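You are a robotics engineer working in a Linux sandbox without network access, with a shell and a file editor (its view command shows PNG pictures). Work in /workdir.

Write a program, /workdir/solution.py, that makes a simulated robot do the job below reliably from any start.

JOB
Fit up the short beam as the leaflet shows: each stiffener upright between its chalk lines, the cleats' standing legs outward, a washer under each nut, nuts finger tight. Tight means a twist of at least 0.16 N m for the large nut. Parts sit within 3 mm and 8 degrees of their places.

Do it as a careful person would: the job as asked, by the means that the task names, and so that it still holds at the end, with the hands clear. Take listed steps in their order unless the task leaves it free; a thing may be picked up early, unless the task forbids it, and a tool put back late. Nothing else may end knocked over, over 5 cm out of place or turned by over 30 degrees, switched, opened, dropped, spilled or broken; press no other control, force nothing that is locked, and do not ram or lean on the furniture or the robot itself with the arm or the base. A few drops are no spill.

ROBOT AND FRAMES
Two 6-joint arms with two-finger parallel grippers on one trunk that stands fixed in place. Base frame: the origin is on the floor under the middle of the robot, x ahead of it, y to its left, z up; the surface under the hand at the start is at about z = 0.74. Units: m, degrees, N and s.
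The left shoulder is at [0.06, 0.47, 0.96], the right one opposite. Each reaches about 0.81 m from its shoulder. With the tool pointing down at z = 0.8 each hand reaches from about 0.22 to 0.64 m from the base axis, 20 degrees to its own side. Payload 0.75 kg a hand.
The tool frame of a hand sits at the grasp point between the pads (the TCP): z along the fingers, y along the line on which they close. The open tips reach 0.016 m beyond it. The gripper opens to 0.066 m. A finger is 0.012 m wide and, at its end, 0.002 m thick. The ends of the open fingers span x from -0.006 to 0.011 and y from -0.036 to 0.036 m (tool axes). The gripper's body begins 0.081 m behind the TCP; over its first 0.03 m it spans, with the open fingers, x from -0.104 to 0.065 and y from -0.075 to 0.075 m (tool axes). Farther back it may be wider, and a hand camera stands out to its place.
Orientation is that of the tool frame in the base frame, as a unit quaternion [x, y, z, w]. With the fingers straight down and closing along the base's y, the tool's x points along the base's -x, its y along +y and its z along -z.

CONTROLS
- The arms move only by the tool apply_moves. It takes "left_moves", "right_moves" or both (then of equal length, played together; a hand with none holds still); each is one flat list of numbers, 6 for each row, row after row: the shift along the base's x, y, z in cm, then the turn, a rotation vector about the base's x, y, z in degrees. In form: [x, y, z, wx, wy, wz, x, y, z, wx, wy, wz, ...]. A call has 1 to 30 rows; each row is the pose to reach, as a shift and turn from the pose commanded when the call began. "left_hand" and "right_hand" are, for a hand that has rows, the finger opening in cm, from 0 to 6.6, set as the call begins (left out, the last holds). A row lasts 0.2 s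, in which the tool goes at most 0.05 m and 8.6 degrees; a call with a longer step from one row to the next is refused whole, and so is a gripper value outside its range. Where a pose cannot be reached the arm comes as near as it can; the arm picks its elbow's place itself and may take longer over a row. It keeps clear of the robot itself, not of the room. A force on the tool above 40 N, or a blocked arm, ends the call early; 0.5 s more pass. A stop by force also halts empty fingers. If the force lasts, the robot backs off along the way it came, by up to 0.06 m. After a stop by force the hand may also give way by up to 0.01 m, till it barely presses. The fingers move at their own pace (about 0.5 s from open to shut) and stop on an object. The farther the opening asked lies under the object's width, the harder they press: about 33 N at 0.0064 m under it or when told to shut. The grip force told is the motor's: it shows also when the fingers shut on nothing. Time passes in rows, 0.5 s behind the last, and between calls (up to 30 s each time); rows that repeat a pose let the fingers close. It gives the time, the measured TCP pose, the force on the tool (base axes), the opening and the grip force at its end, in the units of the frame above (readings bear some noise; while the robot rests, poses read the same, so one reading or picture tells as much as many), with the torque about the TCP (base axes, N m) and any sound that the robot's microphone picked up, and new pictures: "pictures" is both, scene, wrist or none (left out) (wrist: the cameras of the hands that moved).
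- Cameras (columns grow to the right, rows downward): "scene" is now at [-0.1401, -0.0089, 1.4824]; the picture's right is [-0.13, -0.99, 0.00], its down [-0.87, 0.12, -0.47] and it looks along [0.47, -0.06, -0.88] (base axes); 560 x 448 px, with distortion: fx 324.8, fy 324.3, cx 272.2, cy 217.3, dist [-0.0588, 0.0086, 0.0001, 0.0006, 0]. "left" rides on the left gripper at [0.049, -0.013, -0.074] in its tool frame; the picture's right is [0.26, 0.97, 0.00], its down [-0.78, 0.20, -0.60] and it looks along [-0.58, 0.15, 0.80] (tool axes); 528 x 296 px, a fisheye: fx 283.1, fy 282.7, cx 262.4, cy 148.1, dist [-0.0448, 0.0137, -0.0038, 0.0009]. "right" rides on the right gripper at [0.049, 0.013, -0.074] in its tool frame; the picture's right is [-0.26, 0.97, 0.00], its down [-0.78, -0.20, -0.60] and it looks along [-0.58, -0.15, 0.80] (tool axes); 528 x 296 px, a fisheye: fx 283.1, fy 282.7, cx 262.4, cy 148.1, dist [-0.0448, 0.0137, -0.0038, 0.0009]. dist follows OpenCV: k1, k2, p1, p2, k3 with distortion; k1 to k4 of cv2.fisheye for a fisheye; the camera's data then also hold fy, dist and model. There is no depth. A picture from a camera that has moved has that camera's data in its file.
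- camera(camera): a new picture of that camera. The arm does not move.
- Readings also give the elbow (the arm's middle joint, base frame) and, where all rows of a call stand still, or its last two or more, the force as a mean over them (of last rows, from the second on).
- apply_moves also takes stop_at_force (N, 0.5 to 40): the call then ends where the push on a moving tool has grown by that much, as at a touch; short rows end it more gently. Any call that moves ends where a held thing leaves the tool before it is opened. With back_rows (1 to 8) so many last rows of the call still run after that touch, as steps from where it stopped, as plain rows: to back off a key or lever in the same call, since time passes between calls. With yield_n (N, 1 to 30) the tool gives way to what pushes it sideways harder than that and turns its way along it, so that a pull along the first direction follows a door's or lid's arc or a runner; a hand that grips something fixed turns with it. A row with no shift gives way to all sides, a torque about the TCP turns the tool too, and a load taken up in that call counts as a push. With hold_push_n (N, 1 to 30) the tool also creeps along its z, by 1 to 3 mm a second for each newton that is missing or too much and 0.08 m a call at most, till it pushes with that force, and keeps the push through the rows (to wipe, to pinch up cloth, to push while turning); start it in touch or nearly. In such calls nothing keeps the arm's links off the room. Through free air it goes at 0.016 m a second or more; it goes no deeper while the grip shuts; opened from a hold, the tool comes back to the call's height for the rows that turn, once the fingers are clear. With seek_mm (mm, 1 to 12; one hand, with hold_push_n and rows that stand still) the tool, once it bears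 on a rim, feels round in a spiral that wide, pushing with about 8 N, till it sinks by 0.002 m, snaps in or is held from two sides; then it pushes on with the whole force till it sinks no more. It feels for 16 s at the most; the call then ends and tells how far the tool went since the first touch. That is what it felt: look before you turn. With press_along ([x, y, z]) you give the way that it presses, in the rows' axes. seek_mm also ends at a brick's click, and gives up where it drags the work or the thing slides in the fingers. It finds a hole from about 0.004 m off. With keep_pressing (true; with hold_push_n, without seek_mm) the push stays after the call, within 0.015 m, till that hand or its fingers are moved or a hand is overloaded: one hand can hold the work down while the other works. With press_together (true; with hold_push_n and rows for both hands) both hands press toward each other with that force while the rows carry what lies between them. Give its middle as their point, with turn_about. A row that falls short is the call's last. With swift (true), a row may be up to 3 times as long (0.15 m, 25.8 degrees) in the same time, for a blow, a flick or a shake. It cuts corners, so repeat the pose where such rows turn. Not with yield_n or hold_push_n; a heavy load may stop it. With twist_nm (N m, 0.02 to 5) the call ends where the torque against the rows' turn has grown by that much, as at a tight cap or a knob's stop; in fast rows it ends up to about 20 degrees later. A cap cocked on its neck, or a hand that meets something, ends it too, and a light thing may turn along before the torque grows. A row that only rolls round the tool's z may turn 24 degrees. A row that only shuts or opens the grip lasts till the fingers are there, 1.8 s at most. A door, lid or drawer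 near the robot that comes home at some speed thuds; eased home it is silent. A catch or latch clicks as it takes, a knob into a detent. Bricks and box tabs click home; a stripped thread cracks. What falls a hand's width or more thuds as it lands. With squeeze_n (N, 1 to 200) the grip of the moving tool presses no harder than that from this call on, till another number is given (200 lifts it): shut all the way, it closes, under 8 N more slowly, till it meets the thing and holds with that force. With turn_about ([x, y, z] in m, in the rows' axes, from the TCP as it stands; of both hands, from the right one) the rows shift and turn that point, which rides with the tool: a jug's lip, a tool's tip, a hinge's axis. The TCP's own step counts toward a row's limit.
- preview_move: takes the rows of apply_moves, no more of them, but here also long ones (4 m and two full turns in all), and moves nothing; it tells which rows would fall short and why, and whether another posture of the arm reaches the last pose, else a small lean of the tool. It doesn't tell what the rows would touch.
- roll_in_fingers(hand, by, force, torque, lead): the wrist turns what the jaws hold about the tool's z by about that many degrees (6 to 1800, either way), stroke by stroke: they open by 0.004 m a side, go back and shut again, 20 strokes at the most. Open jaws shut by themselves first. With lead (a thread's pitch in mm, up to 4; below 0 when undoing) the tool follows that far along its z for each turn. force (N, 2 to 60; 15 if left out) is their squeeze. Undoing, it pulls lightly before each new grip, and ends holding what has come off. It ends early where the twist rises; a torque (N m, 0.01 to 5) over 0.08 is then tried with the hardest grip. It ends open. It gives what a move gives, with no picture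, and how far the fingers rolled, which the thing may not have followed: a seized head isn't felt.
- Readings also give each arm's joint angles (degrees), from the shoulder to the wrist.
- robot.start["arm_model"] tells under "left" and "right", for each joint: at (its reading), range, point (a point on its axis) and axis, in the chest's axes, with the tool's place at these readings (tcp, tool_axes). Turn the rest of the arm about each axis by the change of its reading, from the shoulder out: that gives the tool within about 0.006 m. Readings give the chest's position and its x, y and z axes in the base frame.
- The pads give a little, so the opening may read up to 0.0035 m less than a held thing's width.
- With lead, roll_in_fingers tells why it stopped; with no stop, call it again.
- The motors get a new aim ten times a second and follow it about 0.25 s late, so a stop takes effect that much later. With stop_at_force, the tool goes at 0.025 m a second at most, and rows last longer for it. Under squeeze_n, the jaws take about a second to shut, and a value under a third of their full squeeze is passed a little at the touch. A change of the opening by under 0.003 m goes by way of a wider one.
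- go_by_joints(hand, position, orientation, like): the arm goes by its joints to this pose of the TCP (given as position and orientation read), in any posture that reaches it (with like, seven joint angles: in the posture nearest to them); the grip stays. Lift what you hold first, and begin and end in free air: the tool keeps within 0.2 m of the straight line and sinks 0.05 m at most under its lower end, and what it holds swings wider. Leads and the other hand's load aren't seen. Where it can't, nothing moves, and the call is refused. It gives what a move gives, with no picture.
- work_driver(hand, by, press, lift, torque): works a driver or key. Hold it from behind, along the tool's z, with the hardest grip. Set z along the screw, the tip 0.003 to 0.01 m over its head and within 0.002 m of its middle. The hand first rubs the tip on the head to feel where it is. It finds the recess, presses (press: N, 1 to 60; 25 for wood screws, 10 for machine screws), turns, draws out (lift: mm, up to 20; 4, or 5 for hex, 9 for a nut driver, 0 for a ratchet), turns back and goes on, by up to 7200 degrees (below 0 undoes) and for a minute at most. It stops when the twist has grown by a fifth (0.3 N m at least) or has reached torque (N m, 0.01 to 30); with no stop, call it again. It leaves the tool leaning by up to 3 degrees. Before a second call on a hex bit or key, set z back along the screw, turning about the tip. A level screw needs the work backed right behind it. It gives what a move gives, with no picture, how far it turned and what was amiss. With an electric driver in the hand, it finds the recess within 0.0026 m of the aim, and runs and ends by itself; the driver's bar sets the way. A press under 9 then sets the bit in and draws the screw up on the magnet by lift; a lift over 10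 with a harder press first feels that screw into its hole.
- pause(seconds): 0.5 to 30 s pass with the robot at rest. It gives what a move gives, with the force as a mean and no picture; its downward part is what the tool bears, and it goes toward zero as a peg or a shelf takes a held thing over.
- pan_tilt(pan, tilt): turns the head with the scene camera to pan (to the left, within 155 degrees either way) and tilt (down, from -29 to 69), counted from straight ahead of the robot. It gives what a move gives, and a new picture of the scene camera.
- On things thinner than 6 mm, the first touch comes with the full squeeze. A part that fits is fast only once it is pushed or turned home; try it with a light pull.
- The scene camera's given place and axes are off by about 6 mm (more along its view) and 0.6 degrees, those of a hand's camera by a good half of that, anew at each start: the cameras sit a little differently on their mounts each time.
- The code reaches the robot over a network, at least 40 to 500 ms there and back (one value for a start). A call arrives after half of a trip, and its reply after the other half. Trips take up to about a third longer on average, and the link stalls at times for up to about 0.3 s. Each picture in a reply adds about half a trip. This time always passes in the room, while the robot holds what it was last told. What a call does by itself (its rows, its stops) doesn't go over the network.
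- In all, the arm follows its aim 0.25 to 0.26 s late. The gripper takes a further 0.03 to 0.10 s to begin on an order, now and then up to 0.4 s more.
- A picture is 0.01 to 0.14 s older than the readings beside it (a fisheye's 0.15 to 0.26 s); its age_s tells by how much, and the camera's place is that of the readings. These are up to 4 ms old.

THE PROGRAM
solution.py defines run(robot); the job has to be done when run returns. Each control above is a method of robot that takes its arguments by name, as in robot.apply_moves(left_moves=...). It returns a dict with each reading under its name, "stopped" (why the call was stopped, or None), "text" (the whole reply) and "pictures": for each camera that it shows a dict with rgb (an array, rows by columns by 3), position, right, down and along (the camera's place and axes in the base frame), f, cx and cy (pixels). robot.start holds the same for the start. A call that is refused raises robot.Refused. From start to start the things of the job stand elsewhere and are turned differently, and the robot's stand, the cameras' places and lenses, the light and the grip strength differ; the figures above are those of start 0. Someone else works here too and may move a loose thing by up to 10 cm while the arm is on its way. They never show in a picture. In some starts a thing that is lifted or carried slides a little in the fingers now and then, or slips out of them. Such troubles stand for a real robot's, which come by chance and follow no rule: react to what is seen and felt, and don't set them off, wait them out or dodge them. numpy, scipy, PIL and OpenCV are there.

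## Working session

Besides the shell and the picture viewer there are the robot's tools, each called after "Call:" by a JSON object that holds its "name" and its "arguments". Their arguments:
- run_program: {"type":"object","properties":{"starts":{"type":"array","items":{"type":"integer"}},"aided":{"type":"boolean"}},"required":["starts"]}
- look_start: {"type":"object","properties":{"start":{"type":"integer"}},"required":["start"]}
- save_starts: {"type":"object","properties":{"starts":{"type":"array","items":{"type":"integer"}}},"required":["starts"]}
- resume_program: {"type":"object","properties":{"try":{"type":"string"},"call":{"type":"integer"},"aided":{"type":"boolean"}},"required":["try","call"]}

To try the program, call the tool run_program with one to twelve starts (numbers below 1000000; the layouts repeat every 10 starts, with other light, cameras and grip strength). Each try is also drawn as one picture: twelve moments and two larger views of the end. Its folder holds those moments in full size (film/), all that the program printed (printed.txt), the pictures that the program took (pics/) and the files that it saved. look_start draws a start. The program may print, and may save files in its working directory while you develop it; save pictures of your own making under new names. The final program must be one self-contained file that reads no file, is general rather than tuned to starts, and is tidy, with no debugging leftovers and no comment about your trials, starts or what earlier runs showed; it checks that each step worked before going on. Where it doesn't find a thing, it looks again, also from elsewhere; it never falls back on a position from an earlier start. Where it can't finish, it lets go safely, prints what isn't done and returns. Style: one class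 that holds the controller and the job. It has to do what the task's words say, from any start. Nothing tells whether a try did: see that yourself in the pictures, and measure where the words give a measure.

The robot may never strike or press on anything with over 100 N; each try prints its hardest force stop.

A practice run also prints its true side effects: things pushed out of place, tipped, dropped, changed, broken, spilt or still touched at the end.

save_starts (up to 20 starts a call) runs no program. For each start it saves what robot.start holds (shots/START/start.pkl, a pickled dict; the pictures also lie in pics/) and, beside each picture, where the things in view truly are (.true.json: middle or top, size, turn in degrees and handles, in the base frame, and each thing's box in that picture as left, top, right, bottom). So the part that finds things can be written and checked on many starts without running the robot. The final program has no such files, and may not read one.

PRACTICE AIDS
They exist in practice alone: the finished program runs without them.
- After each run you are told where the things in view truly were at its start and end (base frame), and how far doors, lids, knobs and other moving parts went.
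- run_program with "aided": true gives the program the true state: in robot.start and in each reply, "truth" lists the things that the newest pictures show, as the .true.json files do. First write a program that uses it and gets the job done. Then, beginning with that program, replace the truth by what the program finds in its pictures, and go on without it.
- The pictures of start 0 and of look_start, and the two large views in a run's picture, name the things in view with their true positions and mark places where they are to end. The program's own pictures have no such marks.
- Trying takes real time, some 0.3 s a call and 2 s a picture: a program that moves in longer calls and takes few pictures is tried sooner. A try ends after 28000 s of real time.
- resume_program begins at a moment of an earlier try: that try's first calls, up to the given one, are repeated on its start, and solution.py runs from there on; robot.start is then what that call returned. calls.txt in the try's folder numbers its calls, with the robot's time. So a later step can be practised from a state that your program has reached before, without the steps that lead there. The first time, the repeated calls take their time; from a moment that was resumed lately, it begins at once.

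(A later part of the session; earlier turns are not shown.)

Call:
{"name": "run_program", "arguments": {"starts": [90,91,92,93,94,95,96,97,98,99,100,104], "aided": true}}

```text
start 90: the program ran to its end; ended at 1094 s after 551 calls; force stops 0; side effects: none; picture: runs/037_start90/film.png
truly, at the start (base frame, m): stiffener plate middle [0.3, 0.295, 0.762], turned -90.0 degrees; end cleat middle [0.418, 0.22, 0.765], turned -128.0 degrees; stiffener plate middle [0.3, -0.395, 0.762], turned -90.0 degrees; end cleat middle [0.492, -0.298, 0.765], turned 25.0 degrees; thick washer middle [0.27, 0.136, 0.758], turned -90.0 degrees; thick washer middle [0.27, 0.082, 0.758], turned -90.0 degrees; thick washer middle [0.27, 0.028, 0.758], turned -90.0 degrees; thick washer middle [0.27, -0.026, 0.758], turned -90.0 degrees; large nut middle [0.35, -0.04, 0.746], turned -119.0 degrees; large nut middle [0.26, -0.122, 0.746], turned -15.0 degrees; large nut middle [0.374, -0.26, 0.746], turned 1.0 degrees; large nut middle [0.236, -0.258, 0.746], turned 17.0 degrees; beam leaflet middle [0.674, 0.011, 0.873], turned -76.0 degrees
truly, at the end (base frame, m): stiffener plate middle [0.445, -0.005, 0.814], turned 0.0 degrees; end cleat middle [0.445, 0.112, 0.82], turned 90.0 degrees; stiffener plate middle [0.445, -0.095, 0.814], turned -179.0 degrees; end cleat middle [0.445, -0.213, 0.82], turned -90.0 degrees; thick washer middle [0.417, 0.1, 0.803], turned -35.0 degrees; thick washer middle [0.473, 0.1, 0.803], turned -20.0 degrees; large nut middle [0.473, 0.1, 0.812], turned -55.0 degrees; large nut middle [0.417, 0.1, 0.812], turned 174.0 degrees; large nut middle [0.473, -0.2, 0.812], turned 142.0 degrees; large nut middle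 [0.417, -0.2, 0.812], turned -151.0 degrees
The beam is fitted up.

start 91: the program ran to its end; ended at 219 s after 50 calls; force stops 7, the hardest at 58 N; side effects: none; picture: runs/037_start91/film.png
truly, at the start (base frame, m): stiffener plate middle [0.35, 0.345, 0.762], turned -90.0 degrees; end cleat middle [0.452, 0.301, 0.765], turned 29.0 degrees; stiffener plate middle [0.35, -0.345, 0.762], turned -90.0 degrees; end cleat middle [0.535, -0.289, 0.765], turned 69.0 degrees; thick washer middle [0.32, 0.186, 0.758], turned -90.0 degrees; thick washer middle [0.32, 0.132, 0.758], turned -90.0 degrees; thick washer middle [0.32, 0.078, 0.758], turned -90.0 degrees; thick washer middle [0.32, 0.024, 0.758], turned -90.0 degrees; large nut middle [0.364, -0.045, 0.746], turned 138.0 degrees; large nut middle [0.437, -0.223, 0.746], turned 18.0 degrees; large nut middle [0.379, -0.2, 0.746], turned 13.0 degrees; large nut middle [0.433, -0.307, 0.746], turned 30.0 degrees
truly, at the end (base frame, m): stiffener plate middle [0.35, 0.345, 0.762], turned -90.0 degrees; end cleat middle [0.452, 0.301, 0.765], turned 29.0 degrees; stiffener plate middle [0.35, -0.345, 0.762], turned -90.0 degrees; end cleat middle [0.535, -0.289, 0.765], turned 69.0 degrees; thick washer middle [0.32, 0.186, 0.758], turned -90.0 degrees; thick washer middle [0.32, 0.132, 0.758], turned -90.0 degrees; thick washer middle [0.32, 0.078, 0.758], turned -90.0 degrees; thick washer middle [0.32, 0.024, 0.758], turned -90.0 degrees; large nut middle [0.364, -0.045, 0.746], turned 138.0 degrees; large nut middle [0.437, -0.223, 0.746], turned 18.0 degrees; large nut middle [0.379, -0.2, 0.746], turned 13.0 degrees; large nut middle [0.433, -0.307, 0.746],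 turned 30.0 degrees
Trouble: the fingers missed the stiffener
Trouble: the left arm's move ended early: stopped in row 4 (left hand): the force on the tool passed its limit at 57 N (the readings are from after the stop); the commanded pose is now the measured one
Trouble: the left arm's move ended early: stopped in row 5 (left hand): the force on the tool passed its limit at 51 N (the readings are from after the stop); the commanded pose is now the measured one
Trouble: the left arm's move ended early: stopped in row 6 (left hand): the force on the tool passed its limit at 58 N (the readings are from after the stop); the commanded pose is now the measured one
Trouble: the left arm's move ended early: stopped in row 5 (left hand): the force on the tool passed its limit at 55 N (the readings are from after the stop); the commanded pose is now the measured one
Trouble: the left arm's move ended early: stopped in row 5 (left hand): the force on the tool passed its limit at 52 N (the readings are from after the stop); the commanded pose is now the measured one
Stopped: the left arm's move ended early: stopped in row 5 (left hand): the force on the tool passed its limit at 56 N (the readings are from after the stop); the commanded pose is now the measured one
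Not done: 2 x stiffener, 2 x cleat, 4 x washer, 4 x nut

start 92: the program ran to its end; ended at 1200 s after 549 calls; force stops 0; side effects: none; picture: runs/037_start92/film.png
truly, at the start (base frame, m): stiffener plate middle [0.35, 0.345, 0.762], turned -90.0 degrees; end cleat middle [0.498, 0.371, 0.765], turned -33.0 degrees; stiffener plate middle [0.35, -0.345, 0.762], turned -90.0 degrees; end cleat middle [0.535, -0.323, 0.765], turned 140.0 degrees; thick washer middle [0.32, 0.186, 0.758], turned -90.0 degrees; thick washer middle [0.32, 0.132, 0.758], turned -90.0 degrees; thick washer middle [0.32, 0.078, 0.758], turned -90.0 degrees; thick washer middle [0.32, 0.024, 0.758], turned -90.0 degrees; large nut middle [0.368, -0.045, 0.746], turned 85.0 degrees; large nut middle [0.292, -0.077, 0.746], turned 35.0 degrees; large nut middle [0.388, -0.178, 0.746], turned 31.0 degrees; large nut middle [0.315, -0.186, 0.746], turned 89.0 degrees
truly, at the end (base frame, m): stiffener plate middle [0.495, 0.045, 0.814], turned 0.0 degrees; end cleat middle [0.496, 0.163, 0.82], turned 90.0 degrees; stiffener plate middle [0.495, -0.045, 0.814], turned -180.0 degrees; end cleat middle [0.496, -0.162, 0.82], turned -90.0 degrees; thick washer middle [0.523, 0.15, 0.803], turned -66.0 degrees; thick washer middle [0.466, 0.15, 0.803], turned -21.0 degrees; large nut middle [0.523, 0.15, 0.812], turned 158.0 degrees; large nut middle [0.467, 0.15, 0.812], turned -175.0 degrees; large nut middle [0.523, -0.15, 0.812], turned 31.0 degrees; large nut middle [0.467, -0.15, 0.812], turned -146.0 degrees
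Trouble: the right arm's move ended early: stopped in row 9 (right hand): the held thing left the tool; the commanded pose is now the measured one
The beam is fitted up.

start 93: the program ran to its end; ended at 1173 s after 549 calls; force stops 0; side effects: none; picture: runs/037_start93/film.png
truly, at the start (base frame, m): stiffener plate middle [0.3, 0.295, 0.762], turned -90.0 degrees; end cleat middle [0.449, 0.306, 0.765], turned -14.0 degrees; stiffener plate middle [0.3, -0.395, 0.762], turned -90.0 degrees; end cleat middle [0.408, -0.35, 0.765], turned -76.0 degrees; thick washer middle [0.27, 0.136, 0.758], turned -90.0 degrees; thick washer middle [0.27, 0.082, 0.758], turned -90.0 degrees; thick washer middle [0.27, 0.028, 0.758], turned -90.0 degrees; thick washer middle [0.27, -0.026, 0.758], turned -90.0 degrees; large nut middle [0.308, -0.089, 0.746], turned -19.0 degrees; large nut middle [0.267, -0.15, 0.746], turned -5.0 degrees; large nut middle [0.352, -0.259, 0.746], turned 3.0 degrees; large nut middle [0.266, -0.24, 0.746], turned 26.0 degrees; beam leaflet middle [0.665, -0.001, 0.873], turned -89.0 degrees
truly, at the end (base frame, m): stiffener plate middle [0.445, -0.005, 0.814], turned 1.0 degrees; end cleat middle [0.444, 0.112, 0.82], turned 90.0 degrees; stiffener plate middle [0.446, -0.095, 0.814], turned -180.0 degrees; end cleat middle [0.445, -0.212, 0.82], turned -90.0 degrees; thick washer middle [0.473, 0.099, 0.803], turned -18.0 degrees; thick washer middle [0.417, 0.1, 0.803], turned -20.0 degrees; large nut middle [0.473, 0.1, 0.812], turned 86.0 degrees; large nut middle [0.417, 0.1, 0.812], turned 161.0 degrees; large nut middle [0.473, -0.2, 0.812], turned 144.0 degrees; large nut middle [0.417,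 -0.2, 0.812], turned 23.0 degrees
The beam is fitted up.

start 94: the program ran to its end; ended at 1513 s after 665 calls; force stops 0; side effects: none; picture: runs/037_start94/film.png
truly, at the start (base frame, m): stiffener plate middle [0.4, 0.345, 0.762], turned -90.0 degrees; end cleat middle [0.637, 0.306, 0.765], turned -43.0 degrees; stiffener plate middle [0.4, -0.345, 0.762], turned -90.0 degrees; end cleat middle [0.605, -0.297, 0.765], turned 125.0 degrees; thick washer middle [0.37, 0.186, 0.758], turned -90.0 degrees; thick washer middle [0.37, 0.132, 0.758], turned -90.0 degrees; thick washer middle [0.37, 0.078, 0.758], turned -90.0 degrees; thick washer middle [0.37, 0.024, 0.758], turned -90.0 degrees; large nut middle [0.447, 0.019, 0.746], turned -14.0 degrees; large nut middle [0.359, -0.055, 0.746], turned 44.0 degrees; large nut middle [0.437, -0.167, 0.746], turned 52.0 degrees; large nut middle [0.47, -0.298, 0.746], turned 29.0 degrees
truly, at the end (base frame, m): stiffener plate middle [0.545, 0.046, 0.814], turned 0.0 degrees; end cleat middle [0.545, 0.162, 0.82], turned 90.0 degrees; stiffener plate middle [0.544, -0.044, 0.814], turned -180.0 degrees; end cleat middle [0.545, -0.162, 0.82], turned -90.0 degrees; thick washer middle [0.573, 0.15, 0.803], turned 177.0 degrees; thick washer middle [0.517, 0.15, 0.803], turned -62.0 degrees; large nut middle [0.573, 0.15, 0.812], turned -4.0 degrees; large nut middle [0.517, 0.15, 0.812], turned 150.0 degrees; large nut middle [0.517, -0.15, 0.812], turned 160.0 degrees; large nut middle [0.573, -0.15, 0.812], turned 111.0 degrees
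Trouble: the right arm's move ended early: stopped in row 1 (right hand): the held thing left the tool; the commanded pose is now the measured one
The beam is fitted up.

start 95: the program ran to its end; ended at 1485 s after 604 calls; force stops 0; side effects: none; picture: runs/037_start95/film.png
truly, at the start (base frame, m): stiffener plate middle [0.3, 0.295, 0.762], turned -90.0 degrees; end cleat middle [0.568, 0.253, 0.765], turned -166.0 degrees; stiffener plate middle [0.3, -0.395, 0.762], turned -90.0 degrees; end cleat middle [0.415, -0.321, 0.765], turned 19.0 degrees; thick washer middle [0.27, 0.136, 0.758], turned -90.0 degrees; thick washer middle [0.27, 0.082, 0.758], turned -90.0 degrees; thick washer middle [0.27, 0.028, 0.758], turned -90.0 degrees; thick washer middle [0.27, -0.026, 0.758], turned -90.0 degrees; large nut middle [0.324, -0.02, 0.746], turned 15.0 degrees; large nut middle [0.345, -0.222, 0.746], turned 42.0 degrees; large nut middle [0.219, -0.161, 0.746], turned 24.0 degrees; large nut middle [0.224, -0.222, 0.746], turned 33.0 degrees; beam leaflet middle [0.663, -0.114, 0.873], turned -92.0 degrees
truly, at the end (base frame, m): stiffener plate middle [0.445, -0.005, 0.814], turned -180.0 degrees; end cleat middle [0.445, 0.114, 0.82], turned 90.0 degrees; stiffener plate middle [0.445, -0.095, 0.814], turned -179.0 degrees; end cleat middle [0.446, -0.213, 0.82], turned -90.0 degrees; thick washer middle [0.417, 0.099, 0.803], turned -33.0 degrees; thick washer middle [0.473, 0.1, 0.803], turned -21.0 degrees; thick washer middle [0.417, -0.2, 0.803], turned -162.0 degrees; large nut middle [0.417, 0.1, 0.812], turned 112.0 degrees; large nut middle [0.473, -0.2, 0.812], turned -159.0 degrees; large nut middle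 [0.473, 0.1, 0.812], turned -92.0 degrees; large nut middle [0.417, -0.2, 0.812], turned 27.0 degrees
Trouble: the left arm's move ended early: stopped in row 8 (left hand): the held thing left the tool; the commanded pose is now the measured one
Trouble: the left arm's move ended early: stopped in row 18 (left hand): the held thing left the tool; the commanded pose is now the measured one
Trouble: the stiffener is not on its seat
Trouble: the right arm's move ended early: stopped in row 11 (right hand): the held thing left the tool; the commanded pose is now the measured one
The beam is fitted up.

start 96: the program ran to its end; ended at 2475 s after 1015 calls; force stops 0; side effects: none; picture: runs/037_start96/film.png
truly, at the start (base frame, m): stiffener plate middle [0.45, 0.245, 0.762], turned -90.0 degrees; end cleat middle [0.667, 0.215, 0.765], turned -101.0 degrees; stiffener plate middle [0.45, -0.445, 0.762], turned -90.0 degrees; end cleat middle [0.601, -0.422, 0.765], turned -73.0 degrees; thick washer middle [0.42, 0.086, 0.758], turned -90.0 degrees; thick washer middle [0.42, 0.032, 0.758], turned -90.0 degrees; thick washer middle [0.42, -0.022, 0.758], turned -90.0 degrees; thick washer middle [0.42, -0.076, 0.758], turned -90.0 degrees; large nut middle [0.381, -0.146, 0.746], turned -72.0 degrees; large nut middle [0.37, -0.203, 0.746], turned 27.0 degrees; large nut middle [0.436, -0.243, 0.746], turned 1.0 degrees; large nut middle [0.504, -0.333, 0.746], turned 15.0 degrees
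truly, at the end (base frame, m): stiffener plate middle [0.595, -0.055, 0.814], turned -180.0 degrees; end cleat middle [0.596, 0.063, 0.82], turned 89.0 degrees; stiffener plate middle [0.595, -0.145, 0.814], turned -180.0 degrees; end cleat middle [0.596, -0.263, 0.82], turned -90.0 degrees; thick washer middle [0.566, 0.051, 0.803], turned -91.0 degrees; thick washer middle [0.624, 0.05, 0.803], turned -81.0 degrees; large nut middle [0.623, 0.05, 0.812], turned -45.0 degrees; large nut middle [0.567, 0.05, 0.812], turned -47.0 degrees; large nut middle [0.567, -0.25, 0.812], turned 139.0 degrees; large nut middle [0.623, -0.25, 0.812], turned 38.0 degrees
Trouble: the left arm's move ended early: stopped in row 10 (left hand): the held thing left the tool; the commanded pose is now the measured one
Trouble: the fingers missed a nut
Trouble: the fingers missed a nut
The beam is fitted up.

start 97: the program ran to its end; ended at 2472 s after 1116 calls; force stops 0; side effects: none; picture: runs/037_start97/film.png
truly, at the start (base frame, m): stiffener plate middle [0.45, 0.295, 0.762], turned -90.0 degrees; end cleat middle [0.706, 0.299, 0.765], turned 25.0 degrees; stiffener plate middle [0.45, -0.395, 0.762], turned -90.0 degrees; end cleat middle [0.699, -0.393, 0.765], turned 112.0 degrees; thick washer middle [0.42, 0.136, 0.758], turned -90.0 degrees; thick washer middle [0.42, 0.082, 0.758], turned -90.0 degrees; thick washer middle [0.42, 0.028, 0.758], turned -90.0 degrees; thick washer middle [0.42, -0.026, 0.758], turned -90.0 degrees; large nut middle [0.474, -0.004, 0.746], turned 156.0 degrees; large nut middle [0.377, -0.107, 0.746], turned 18.0 degrees; large nut middle [0.503, -0.078, 0.747], turned 44.0 degrees; large nut middle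 [0.539, -0.298, 0.746], turned 44.0 degrees
truly, at the end (base frame, m): stiffener plate middle [0.595, -0.004, 0.814], turned -180.0 degrees; end cleat middle [0.595, 0.111, 0.82], turned 90.0 degrees; stiffener plate middle [0.595, -0.095, 0.814], turned -180.0 degrees; end cleat middle [0.596, -0.211, 0.82], turned -90.0 degrees; thick washer middle [0.567, 0.099, 0.803], turned -73.0 degrees; thick washer middle [0.624, 0.1, 0.803], turned -90.0 degrees; large nut middle [0.567, 0.1, 0.812], turned 150.0 degrees; large nut middle [0.567, -0.2, 0.812], turned 138.0 degrees; large nut middle [0.623, 0.1, 0.812], turned 76.0 degrees; large nut middle [0.623, -0.2, 0.812], turned 37.0 degrees
The beam is fitted up.

start 98: the program ran to its end; ended at 2210 s after 1021 calls; force stops 1, the hardest at 54 N; side effects: none; picture: runs/037_start98/film.png
truly, at the start (base frame, m): stiffener plate middle [0.45, 0.345, 0.762], turned -90.0 degrees; end cleat middle [0.62, 0.324, 0.765], turned -178.0 degrees; stiffener plate middle [0.45, -0.345, 0.762], turned -90.0 degrees; end cleat middle [0.602, -0.367, 0.765], turned -100.0 degrees; thick washer middle [0.42, 0.186, 0.758], turned -90.0 degrees; thick washer middle [0.42, 0.132, 0.758], turned -90.0 degrees; thick washer middle [0.42, 0.078, 0.758], turned -90.0 degrees; thick washer middle [0.42, 0.024, 0.758], turned -90.0 degrees; large nut middle [0.461, -0.12, 0.746], turned 8.0 degrees; large nut middle [0.498, -0.01, 0.746], turned 49.0 degrees; large nut middle [0.469, -0.2, 0.746], turned 37.0 degrees; large nut middle [0.499, -0.276, 0.746], turned 164.0 degrees
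truly, at the end (base frame, m): stiffener plate middle [0.595, 0.045, 0.814], turned 0.0 degrees; end cleat middle [0.595, 0.164, 0.82], turned 90.0 degrees; stiffener plate middle [0.595, -0.046, 0.814], turned 179.0 degrees; end cleat middle [0.595, -0.162, 0.82], turned -90.0 degrees; thick washer middle [0.567, 0.151, 0.803], turned -59.0 degrees; thick washer middle [0.623, 0.151, 0.803], turned -103.0 degrees; thick washer middle [0.568, -0.15, 0.803], turned 170.0 degrees; large nut middle [0.567, 0.15, 0.812], turned 60.0 degrees; large nut middle [0.623, 0.15, 0.812], turned 77.0 degrees; large nut middle [0.567, -0.15, 0.812], turned 126.0 degrees; large nut middle [0.623, -0.15, 0.812], turned 125.0 degrees
Trouble: the left arm's move ended early: stopped in row 4 (left hand): the force on the tool passed its limit at 54 N (the readings are from after the stop); the commanded pose is now the measured one
Trouble: the stiffener is not on its seat
Trouble: the hand did not get to the stiffener
The beam is fitted up.

start 99: the program ran to its end; ended at 1110 s after 535 calls; force stops 0; side effects: none; picture: runs/037_start99/film.png
truly, at the start (base frame, m): stiffener plate middle [0.35, 0.395, 0.762], turned -90.0 degrees; end cleat middle [0.627, 0.36, 0.765], turned 97.0 degrees; stiffener plate middle [0.35, -0.295, 0.762], turned -90.0 degrees; end cleat middle [0.459, -0.188, 0.765], turned 5.0 degrees; thick washer middle [0.32, 0.236, 0.758], turned -90.0 degrees; thick washer middle [0.32, 0.182, 0.758], turned -90.0 degrees; thick washer middle [0.32, 0.128, 0.758], turned -90.0 degrees; thick washer middle [0.32, 0.074, 0.758], turned -90.0 degrees; large nut middle [0.344, 0.014, 0.746], turned 169.0 degrees; large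 nut middle [0.381, 0.081, 0.746], turned 11.0 degrees; large nut middle [0.374, -0.167, 0.746], turned 6.0 degrees; large nut middle [0.27, -0.122, 0.746], turned 82.0 degrees
truly, at the end (base frame, m): stiffener plate middle [0.495, 0.095, 0.814], turned 0.0 degrees; end cleat middle [0.495, 0.213, 0.82], turned 90.0 degrees; stiffener plate middle [0.495, 0.005, 0.814], turned 180.0 degrees; end cleat middle [0.496, -0.113, 0.82], turned -90.0 degrees; thick washer middle [0.523, 0.2, 0.803], turned -66.0 degrees; thick washer middle [0.466, 0.2, 0.803], turned -61.0 degrees; thick washer middle [0.523, -0.1, 0.803], turned -179.0 degrees; thick washer middle [0.467, -0.099, 0.803], turned -164.0 degrees; large nut middle [0.467, 0.2, 0.812], turned -44.0 degrees; large nut middle [0.523, 0.2, 0.812], turned 138.0 degrees; large nut middle [0.523, -0.1, 0.812], turned 146.0 degrees; large nut middle [0.467, -0.1, 0.812], turned -151.0 degrees
The beam is fitted up.

start 100: the program ran to its end; ended at 1168 s after 524 calls; force stops 0; side effects: none; picture: runs/037_start100/film.png
truly, at the start (base frame, m): stiffener plate middle [0.3, 0.295, 0.762], turned -90.0 degrees; end cleat middle [0.418, 0.22, 0.765], turned -128.0 degrees; stiffener plate middle [0.3, -0.395, 0.762], turned -90.0 degrees; end cleat middle [0.492, -0.298, 0.765], turned 25.0 degrees; thick washer middle [0.27, 0.136, 0.758], turned -90.0 degrees; thick washer middle [0.27, 0.082, 0.758], turned -90.0 degrees; thick washer middle [0.27, 0.028, 0.758], turned -90.0 degrees; thick washer middle [0.27, -0.026, 0.758], turned -90.0 degrees; large nut middle [0.35, -0.04, 0.746], turned -119.0 degrees; large nut middle [0.26, -0.122, 0.746], turned -15.0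 degrees; large nut middle [0.374, -0.26, 0.746], turned 1.0 degrees; large nut middle [0.236, -0.258, 0.746], turned 17.0 degrees; beam leaflet middle [0.674, 0.011, 0.873], turned -76.0 degrees
truly, at the end (base frame, m): stiffener plate middle [0.445, -0.006, 0.814], turned 0.0 degrees; end cleat middle [0.445, 0.113, 0.82], turned 90.0 degrees; stiffener plate middle [0.444, -0.095, 0.814], turned -180.0 degrees; end cleat middle [0.446, -0.212, 0.82], turned -90.0 degrees; thick washer middle [0.417, 0.1, 0.803], turned -40.0 degrees; thick washer middle [0.472, 0.1, 0.803], turned -21.0 degrees; large nut middle [0.473, 0.1, 0.812], turned 6.0 degrees; large nut middle [0.417, 0.1, 0.812], turned 173.0 degrees; large nut middle [0.473, -0.2, 0.812], turned 143.0 degrees; large nut middle [0.417, -0.2, 0.812], turned -152.0 degrees
The beam is fitted up.

start 104: the program ran to its end; ended at 1722 s after 784 calls; force stops 1, the hardest at 40 N; side effects: none; picture: runs/037_start104/film.png
truly, at the start (base frame, m): stiffener plate middle [0.4, 0.345, 0.762], turned -90.0 degrees; end cleat middle [0.637, 0.306, 0.765], turned -43.0 degrees; stiffener plate middle [0.4, -0.345, 0.762], turned -90.0 degrees; end cleat middle [0.605, -0.297, 0.765], turned 125.0 degrees; thick washer middle [0.37, 0.186, 0.758], turned -90.0 degrees; thick washer middle [0.37, 0.132, 0.758], turned -90.0 degrees; thick washer middle [0.37, 0.078, 0.758], turned -90.0 degrees; thick washer middle [0.37, 0.024, 0.758], turned -90.0 degrees; large nut middle [0.447, 0.019, 0.746], turned -14.0 degrees; large nut middle [0.359, -0.055, 0.746], turned 44.0 degrees; large nut middle [0.437, -0.167, 0.746], turned 52.0 degrees; large nut middle [0.47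, -0.298, 0.746], turned 29.0 degrees
truly, at the end (base frame, m): stiffener plate middle [0.545, 0.045, 0.814], turned 0.0 degrees; end cleat middle [0.546, 0.163, 0.82], turned 89.0 degrees; stiffener plate middle [0.545, -0.045, 0.814], turned -180.0 degrees; end cleat middle [0.544, -0.163, 0.82], turned -90.0 degrees; thick washer middle [0.517, 0.15, 0.803], turned -69.0 degrees; thick washer middle [0.573, 0.151, 0.803], turned 160.0 degrees; large nut middle [0.517, -0.15, 0.812], turned 100.0 degrees; large nut middle [0.517, 0.15, 0.812], turned 150.0 degrees; large nut middle [0.573, 0.15, 0.812], turned 113.0 degrees; large nut middle [0.573, -0.15, 0.812], turned -11.0 degrees
Trouble: the hand did not get to the nut
Trouble: the hand did not get to the nut
Trouble: the right arm's move ended early: stopped in row 8 (right hand): the held thing left the tool; the commanded pose is now the measured one
The beam is fitted up.
```

```bash
cd /workdir && cp clean_v1.py solution.py
```

```text
(no output)
```

```bash
cd /workdir && cut -c1-200 runs/037_start91/dev.txt | head -32; echo; cut -c1-200 runs/037_start98/dev.txt | head -40; ls runs/037_start91/ov
```

```text
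5/5s survey ra[292 111] wa[292 192] wa[292 138] wa[292  84] wa[292  30] nu[ 349 -195] nu[335 -40] nu[ 401 -301] nu[ 408 -216] cl[424 306] cl[ 505 -284] st[304 325]
10/37s arm left True [477.4  -7.5 751.7] [ 0.2 -0.7  0.5 -3.8  2.4  2.2] [-2.5 -4.4 -1.7] [-0.3  0.3  0. ]
16/60s arm right True [492.7   6.6 752.1] [-0.2 -0.1 -0.2  3.3 -1.5 -1.4] [-3.9 -1.3 -0.7] [-0.6 -0.6 -0. ]
18/65s survey ra[316 109] wa[314 190] wa[316 136] wa[317  82] wa[318  28] nu[ 381 -195] nu[363 -41] nu[ 435 -300] nu[ 440 -215] cl[443 307] cl[ 539 -280] st[322 324]
19/80s notice stiffener []
20/84s  see True s0.87 q0.74 n166 [-147.  -345.1   -9.3] y-90 moved [-1.7  1.1 -0.3] beam nofit true [0.35, -0.345] z0.743 y-90 t0
20/84s  CONFIRM stiffener [-145.4 -346.3   -8.9] y-90 -> True [-147.  -345.1   -9.3] y-90 true [0.35, -0.345] z0.743 y-90 t0 0s
20/84s STANDUP stiffener 1 [-164.2  320.4   -8.1] y91 L90 true [0.35, 0.345] z0.743 y-90 t0
22/93s  see False nofit [-164.2  320.4   -8.1] y91 L90 moved [0. 0. 0.] beam s0.60 q0.49 n41 true [0.35, 0.345] z0.743 y-90 t0
23/98s  see False nofit [-164.2  320.4   -8.1] y91 L90 moved [0. 0. 0.] beam nofit true [0.35, 0.345] z0.743 y-90 t0
24/101s  see False nofit [-164.2  320.4   -8.1] y91 L90 moved [0. 0. 0.] beam s0.75 q0.62 n106 true [0.35, 0.345] z0.743 y-90 t0
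24/101s  CONFIRM stiffener [-164.2  320.4   -8.1] y91 L90 -> True [-125.1  366.3   -8.3] y90 L90 true [0.35, 0.345] z0.743 y-90 t0 23s
24/101s STANDUP stiffener 2 [-125.1  366.3   -8.3] y90 L90 true [0.35, 0.345] z0.743 y-90 t0
25/129s  see True nofit [-120.3  365.2   -8.3] y90 L90 moved [ 4.8 -1.  -0. ] beam nofit true [0.35, 0.345] z0.743 y-90 t0
26/131s  see True nofit [-120.8  364.9   -8.3] y90 L90 moved [-0.5 -0.3  0. ] beam nofit true [0.35, 0.345] z0.743 y-90 t0
   !31 stopped in row 1 (left hand): the force on the tool passed its limit at 40 N (the readings are from after the 
36/147s  see False nofit [-120.8  364.9   -8.3] y90 L90 moved [0. 0. 0.] beam nofit true [0.35, 0.345] z0.743 y-90 t0
37/150s  see False nofit [-120.8  364.9   -8.3] y90 L90 moved [0. 0. 0.] beam s0.80 q0.68 n33 true [0.35, 0.345] z0.743 y-90 t0
37/150s  CONFIRM stiffener [-120.8  364.9   -8.3] y90 L90 -> True [-125.7  366.3   -7.6] y90 L90 true [0.35, 0.345] z0.743 y-90 t0 24s
37/150s  grasp w 0.0661 0.2 off None
PRINT Trouble: the fingers missed the stiffener
37/150s STANDUP stiffener 2 [-125.7  366.3   -7.6] y90 L90 true [0.35, 0.345] z0.743 y-90 t0
38/179s  see True nofit [-120.6  365.7   -8.4] y90 L90 moved [ 5.2 -0.5 -0.8] beam nofit true [0.35, 0.345] z0.743 y-90 t0
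39/181s  see True nofit [-121.1  365.9   -8.4] y90 L90 moved [-0.6  0.1  0. ] beam nofit true [0.35, 0.345] z0.743 y-90 t0
44/193s  grasp w 0.0375 27.5 off [ 0.   1.7 -0.2]
44/193s HANDOVER left
   !45 stopped in row 4 (left hand): the force on the tool passed its limit at 57 N (the readings are from after the 
PRINT Trouble: the left arm's move ended early: stopped in row 4 (left hand): the force on the tool passed its limit at 57 N (the readings are from after the stop); the commanded pose is now the measu
45/194s PUTASIDE left
   !46 stopped in row 5 (left hand): the force on the tool passed its limit at 51 N (the readings are from after the 
PRINT Trouble: the left arm's move ended early: stopped in row 5 (left hand): the force on the tool passed its limit at 51 N (the readings are from after the stop); the commanded pose is now the measu
46/199s PUTASIDE left

5/5s survey ra[407 107] wa[407 188] wa[407 134] wa[406  80] wa[406  26] nu[ 482 -274] nu[ 446 -118] nu[ 450 -198] cl[ 583 -367] cl[604 324] st[424 353]
10/37s arm left True [585.3  -4.7 752.4] [-0.  -0.2 -0.1 -1.7  1.8 -4.7] [-0.4 -3.9  4.3] [-0.1  0.1 -0. ]
16/61s arm right True [588.9  -0.5 752.6] [-0.7 -0.3  0.2  1.8  1.4  2.2] [-0.2  2.6 -5.5] [-0.1 -0.2 -0. ]
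18/66s survey ra[415 104] wa[415 185] wa[415 131] wa[415  77] wa[415  23] nu[ 493 -276] nu[ 456 -121] nu[ 461 -200] cl[ 595 -368] cl[611 323] st[430 351] nu[494 -10]
19/81s notice stiffener []
20/85s  see True s0.94 q0.82 n157 [-146.5 -345.6  -10.1] y90 moved [-1.5  0.4 -1.1] beam nofit true [0.45, -0.345] z0.743 y-90 t0
20/85s  CONFIRM stiffener [-145.  -346.    -8.9] y90 -> True [-146.5 -345.6  -10.1] y90 true [0.45, -0.345] z0.743 y-90 t0 0s
20/85s STANDUP stiffener 1 [-158.   351.4   -8.1] y91 L90 true [0.45, 0.345] z0.743 y-90 t0
22/94s  see False nofit [-158.   351.4   -8.1] y91 L90 moved [0. 0. 0.] beam s0.69 q0.57 n33 true [0.45, 0.345] z0.743 y-90 t0
23/98s  see False nofit [-158.   351.4   -8.1] y91 L90 moved [0. 0. 0.] beam nofit true [0.45, 0.345] z0.743 y-90 t0
24/102s  see False nofit [-158.   351.4   -8.1] y91 L90 moved [0. 0. 0.] beam s0.82 q0.73 n36 true [0.45, 0.345] z0.743 y-90 t0
24/102s  CONFIRM stiffener [-158.   351.4   -8.1] y91 L90 -> True [-123.8  365.3   -8.1] y90 L90 true [0.45, 0.345] z0.743 y-90 t0 25s
24/102s STANDUP stiffener 2 [-123.8  365.3   -8.1] y90 L90 true [0.45, 0.345] z0.743 y-90 t0
25/131s  see True nofit [-121.2  364.6   -8.2] y90 L90 moved [ 2.6 -0.7 -0.1] beam nofit true [0.45, 0.345] z0.743 y-90 t0
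28/141s  grasp w 0.0365 29.0 off [ 0.4  1.1 -0.1]
28/141s HANDOVER left
   !29 stopped in row 4 (left hand): the force on the tool passed its limit at 54 N (the readings are from after the 
PRINT Trouble: the left arm's move ended early: stopped in row 4 (left hand): the force on the tool passed its limit at 54 N (the readings are from after the stop); the commanded pose is now the measu
34/151s notice stiffener []
35/154s  see True s0.95 q0.81 n166 [-145.2  344.8   -9.7] y90 moved [ 0.2  1.5 -0.6] beam nofit true [0.45, 0.345] z0.743 y-90 t0
35/154s  CONFIRM stiffener [-145.4  343.4   -9.1] y90 -> True [-145.2  344.8   -9.7] y90 true [0.45, 0.345] z0.743 y-90 t0 0s
35/154s PLAN stiffener [-145.2  344.8   -9.7] y90 -> 0 seat left c2.5 t36 h-90>0 0s
36/160s  see True s0.93 q0.74 n102 [-144.1  343.2   -7.9] y90 moved [ 1.1 -1.6  1.8] beam s0.68 q0.57 n54 true [0.45, 0.345] z0.743 y-90 t0
39/165s  grasp w 0.0076 29.1 off [-0.1  0.5 -0.1]
40/171s  held [ 1.   0.1 -0.1] [0.2 0.1 0.3]  beam s0.98 q0.88 n296 at [-2.3 46.1 94.4] y-18 lean0.7 true [0.592, 0.046] z0.845 y-18 t1
41/172s  held [ 0.  0. -0.] [-0.  0.  0.]  beam s0.99 q0.88 n287 at [ 0.3 45.6 88.1] y-18 lean0.1 true [0.594, 0.046] z0.84 y-18 t0
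43/176s   contact move err [ 0.4 -0.   2.4] F [2.2, -0.9, -2.0] [ 0.4 44.9 71.4] y-18
44/177s   contact move err [-0.  -0.6  2. ] F [0.5, 0.4, -1.5] [-0.  44.2 49.5] y-18
45/179s   contact move err [ 0.5 -0.8  3. ] F [0.4, -1.0, 4.0] [ 0.6 44.1 43.5] y-18
47/183s   contact move err [-0.1 -1.1  1.4] F [-3.9, 5.9, -0.1] [ 1.3 43.8 43.9] y-0
48/184s   contact move err [-0.  -2.5  3.6] F [-3.1, 4.9, -3.3] [ 1.2 42.3 51.1] y0
49/186s   contact move err [ 0.7 -1.2  1. ] F [3.1, -5.7, 6.1] [ 2.2 43.6 43.5] y-0
50/187s   contact move err [-0.1 -1.1 -0.9] F [-2.2, 5.0, -3.1] [ 1.2 43.7 46.6] y-0
51/189s   contact move err [ 0.2 -1.   1.3] F [-6.1, 6.6, -0.5] [ 1.6 43.9 43.8] y-0
54/193s  seated True [-0.2 44.7 43.7] y0 lean0.0 beam s0.98 q0.84 n265 true [0.595, 0.045] z0.795 y0 t0
54/193s PLAN stiffener [-146.5 -345.6  -10.1] y90 -> 1 seat right c2.5 t40 h90>0 0s
56/205s  see True s0.95 q0.78 n105 [-143.6 -343.4   -9.5] y90 moved [3.  2.2 0.6] beam s0.83 q0.64 n43 true [0.45, -0.345] z0.743 y-90 t0
61/212s  grasp w 0.0077 28.7 off [ 0.2 -1.4 -0.3]
62/218s  held [ 1.4 -0.1  1.1] [ 0.  -0.3 -0. ]  beam s0.98 q0.90 n273 at [ -0.3 -44.4 102.2] y18 lean0.3 true [0.594, -0.045] z0.853 y-162 t1
63/219s  held [ 0.5 -0.  -0.3] [ 0.  0. -0.]  beam s0.99 q0.91 n215 at [ -0.5 -46.1  87.2] y18 lean0.5 true [0.594, -0.046] z0.838 y-162 t0
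0005_notice_cleat.jpg
0005_notice_nut.jpg
0005_notice_stiffener.jpg
0018_notice_cleat.jpg
0018_notice_nut.jpg
0018_notice_stiffener.jpg
0019_notice_stiffener.jpg
0020_see.jpg
0022_see.jpg
0023_see.jpg
0024_id0.jpg
0024_id1.jpg
0024_see.jpg
0025_see.jpg
0026_see.jpg
0036_see.jpg
0037_id0.jpg
0037_id1.jpg
0037_see.jpg
0038_see.jpg
0039_see.jpg
```

View /workdir/runs/037_start91/film.png

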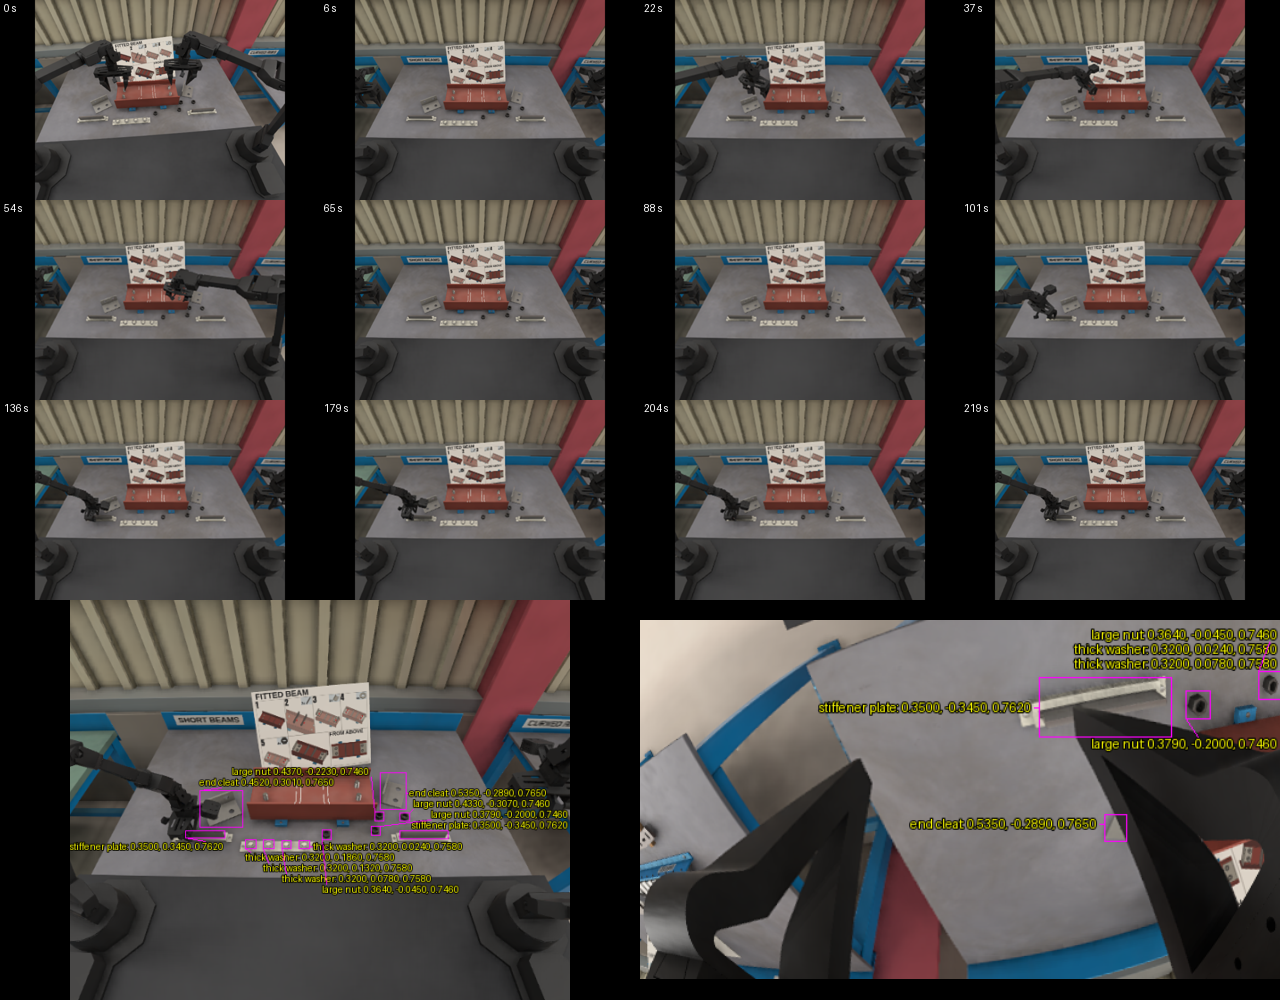

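```bash
cd /workdir; ls; wc -l src/*.py; cmp solution.py clean_v1.py && echo same
```

```text
__pycache__
a.txt
b.txt
ba.py
build.sh
cal1.pkl
cal1.py
cal2.py
cal3.pkl
cal3.py
cal4.py
clean_v1.py
dev.py
e1.py
e2.py
e3.py
e4.py
e5.py
ed.py
extra.py
fin1.py
fin2.py
first.pkl
fr1.py
geo.py
kin.py
lk.py
main.py
main_t23.py
mc_c0.txt
mc_c2.txt
mc_n0.txt
mc_n1.txt
mc_s0.txt
mc_s1.txt
mc_w.txt
mk.sh
mont.py
ovm.py
pics
pv.py
rec.py
resume.py
resumes.py
rp.py
runs
shots
sl.sh
solution.py
src
src_bak1
src_bak2
src_bak3
src_bak4
src_bak5
src_bak6
src_bak7
src_bak8
src_old
src_old2
src_v1
st.py
start0
t1.py
t10.py
t11.py
t12.py
t13.py
t14.py
t15.py
t16.py
t17.py
t18.py
t18.txt
t19.py
t2.py
t20.py
t21.py
t22.py
t23.py
t23_heavy.txt
t24.py
t25.py
t26.py
t27.py
t28.py
t29.py
t3.py
t30.py
t31.py
t32.py
t33.py
t34.py
t35.py
t36.py
t37.py
t38.py
t39.py
t4.py
t40.py
t41.py
t42.py
t43.py
t44.py
t45.py
t46.py
t5.py
t6.py
t7.py
t8.py
t9.py
tail.py
up.py
v
vis.py
x1.py
x2.py
x3.py
x4.py
   236 src/a_base.py
   362 src/b_shapes.py
   479 src/c_vision.py
   303 src/d_control.py
   336 src/e_find.py
   265 src/f_plan.py
   325 src/g_handle.py
   162 src/h_nuts.py
   135 src/i_job.py
  2603 total
same
```

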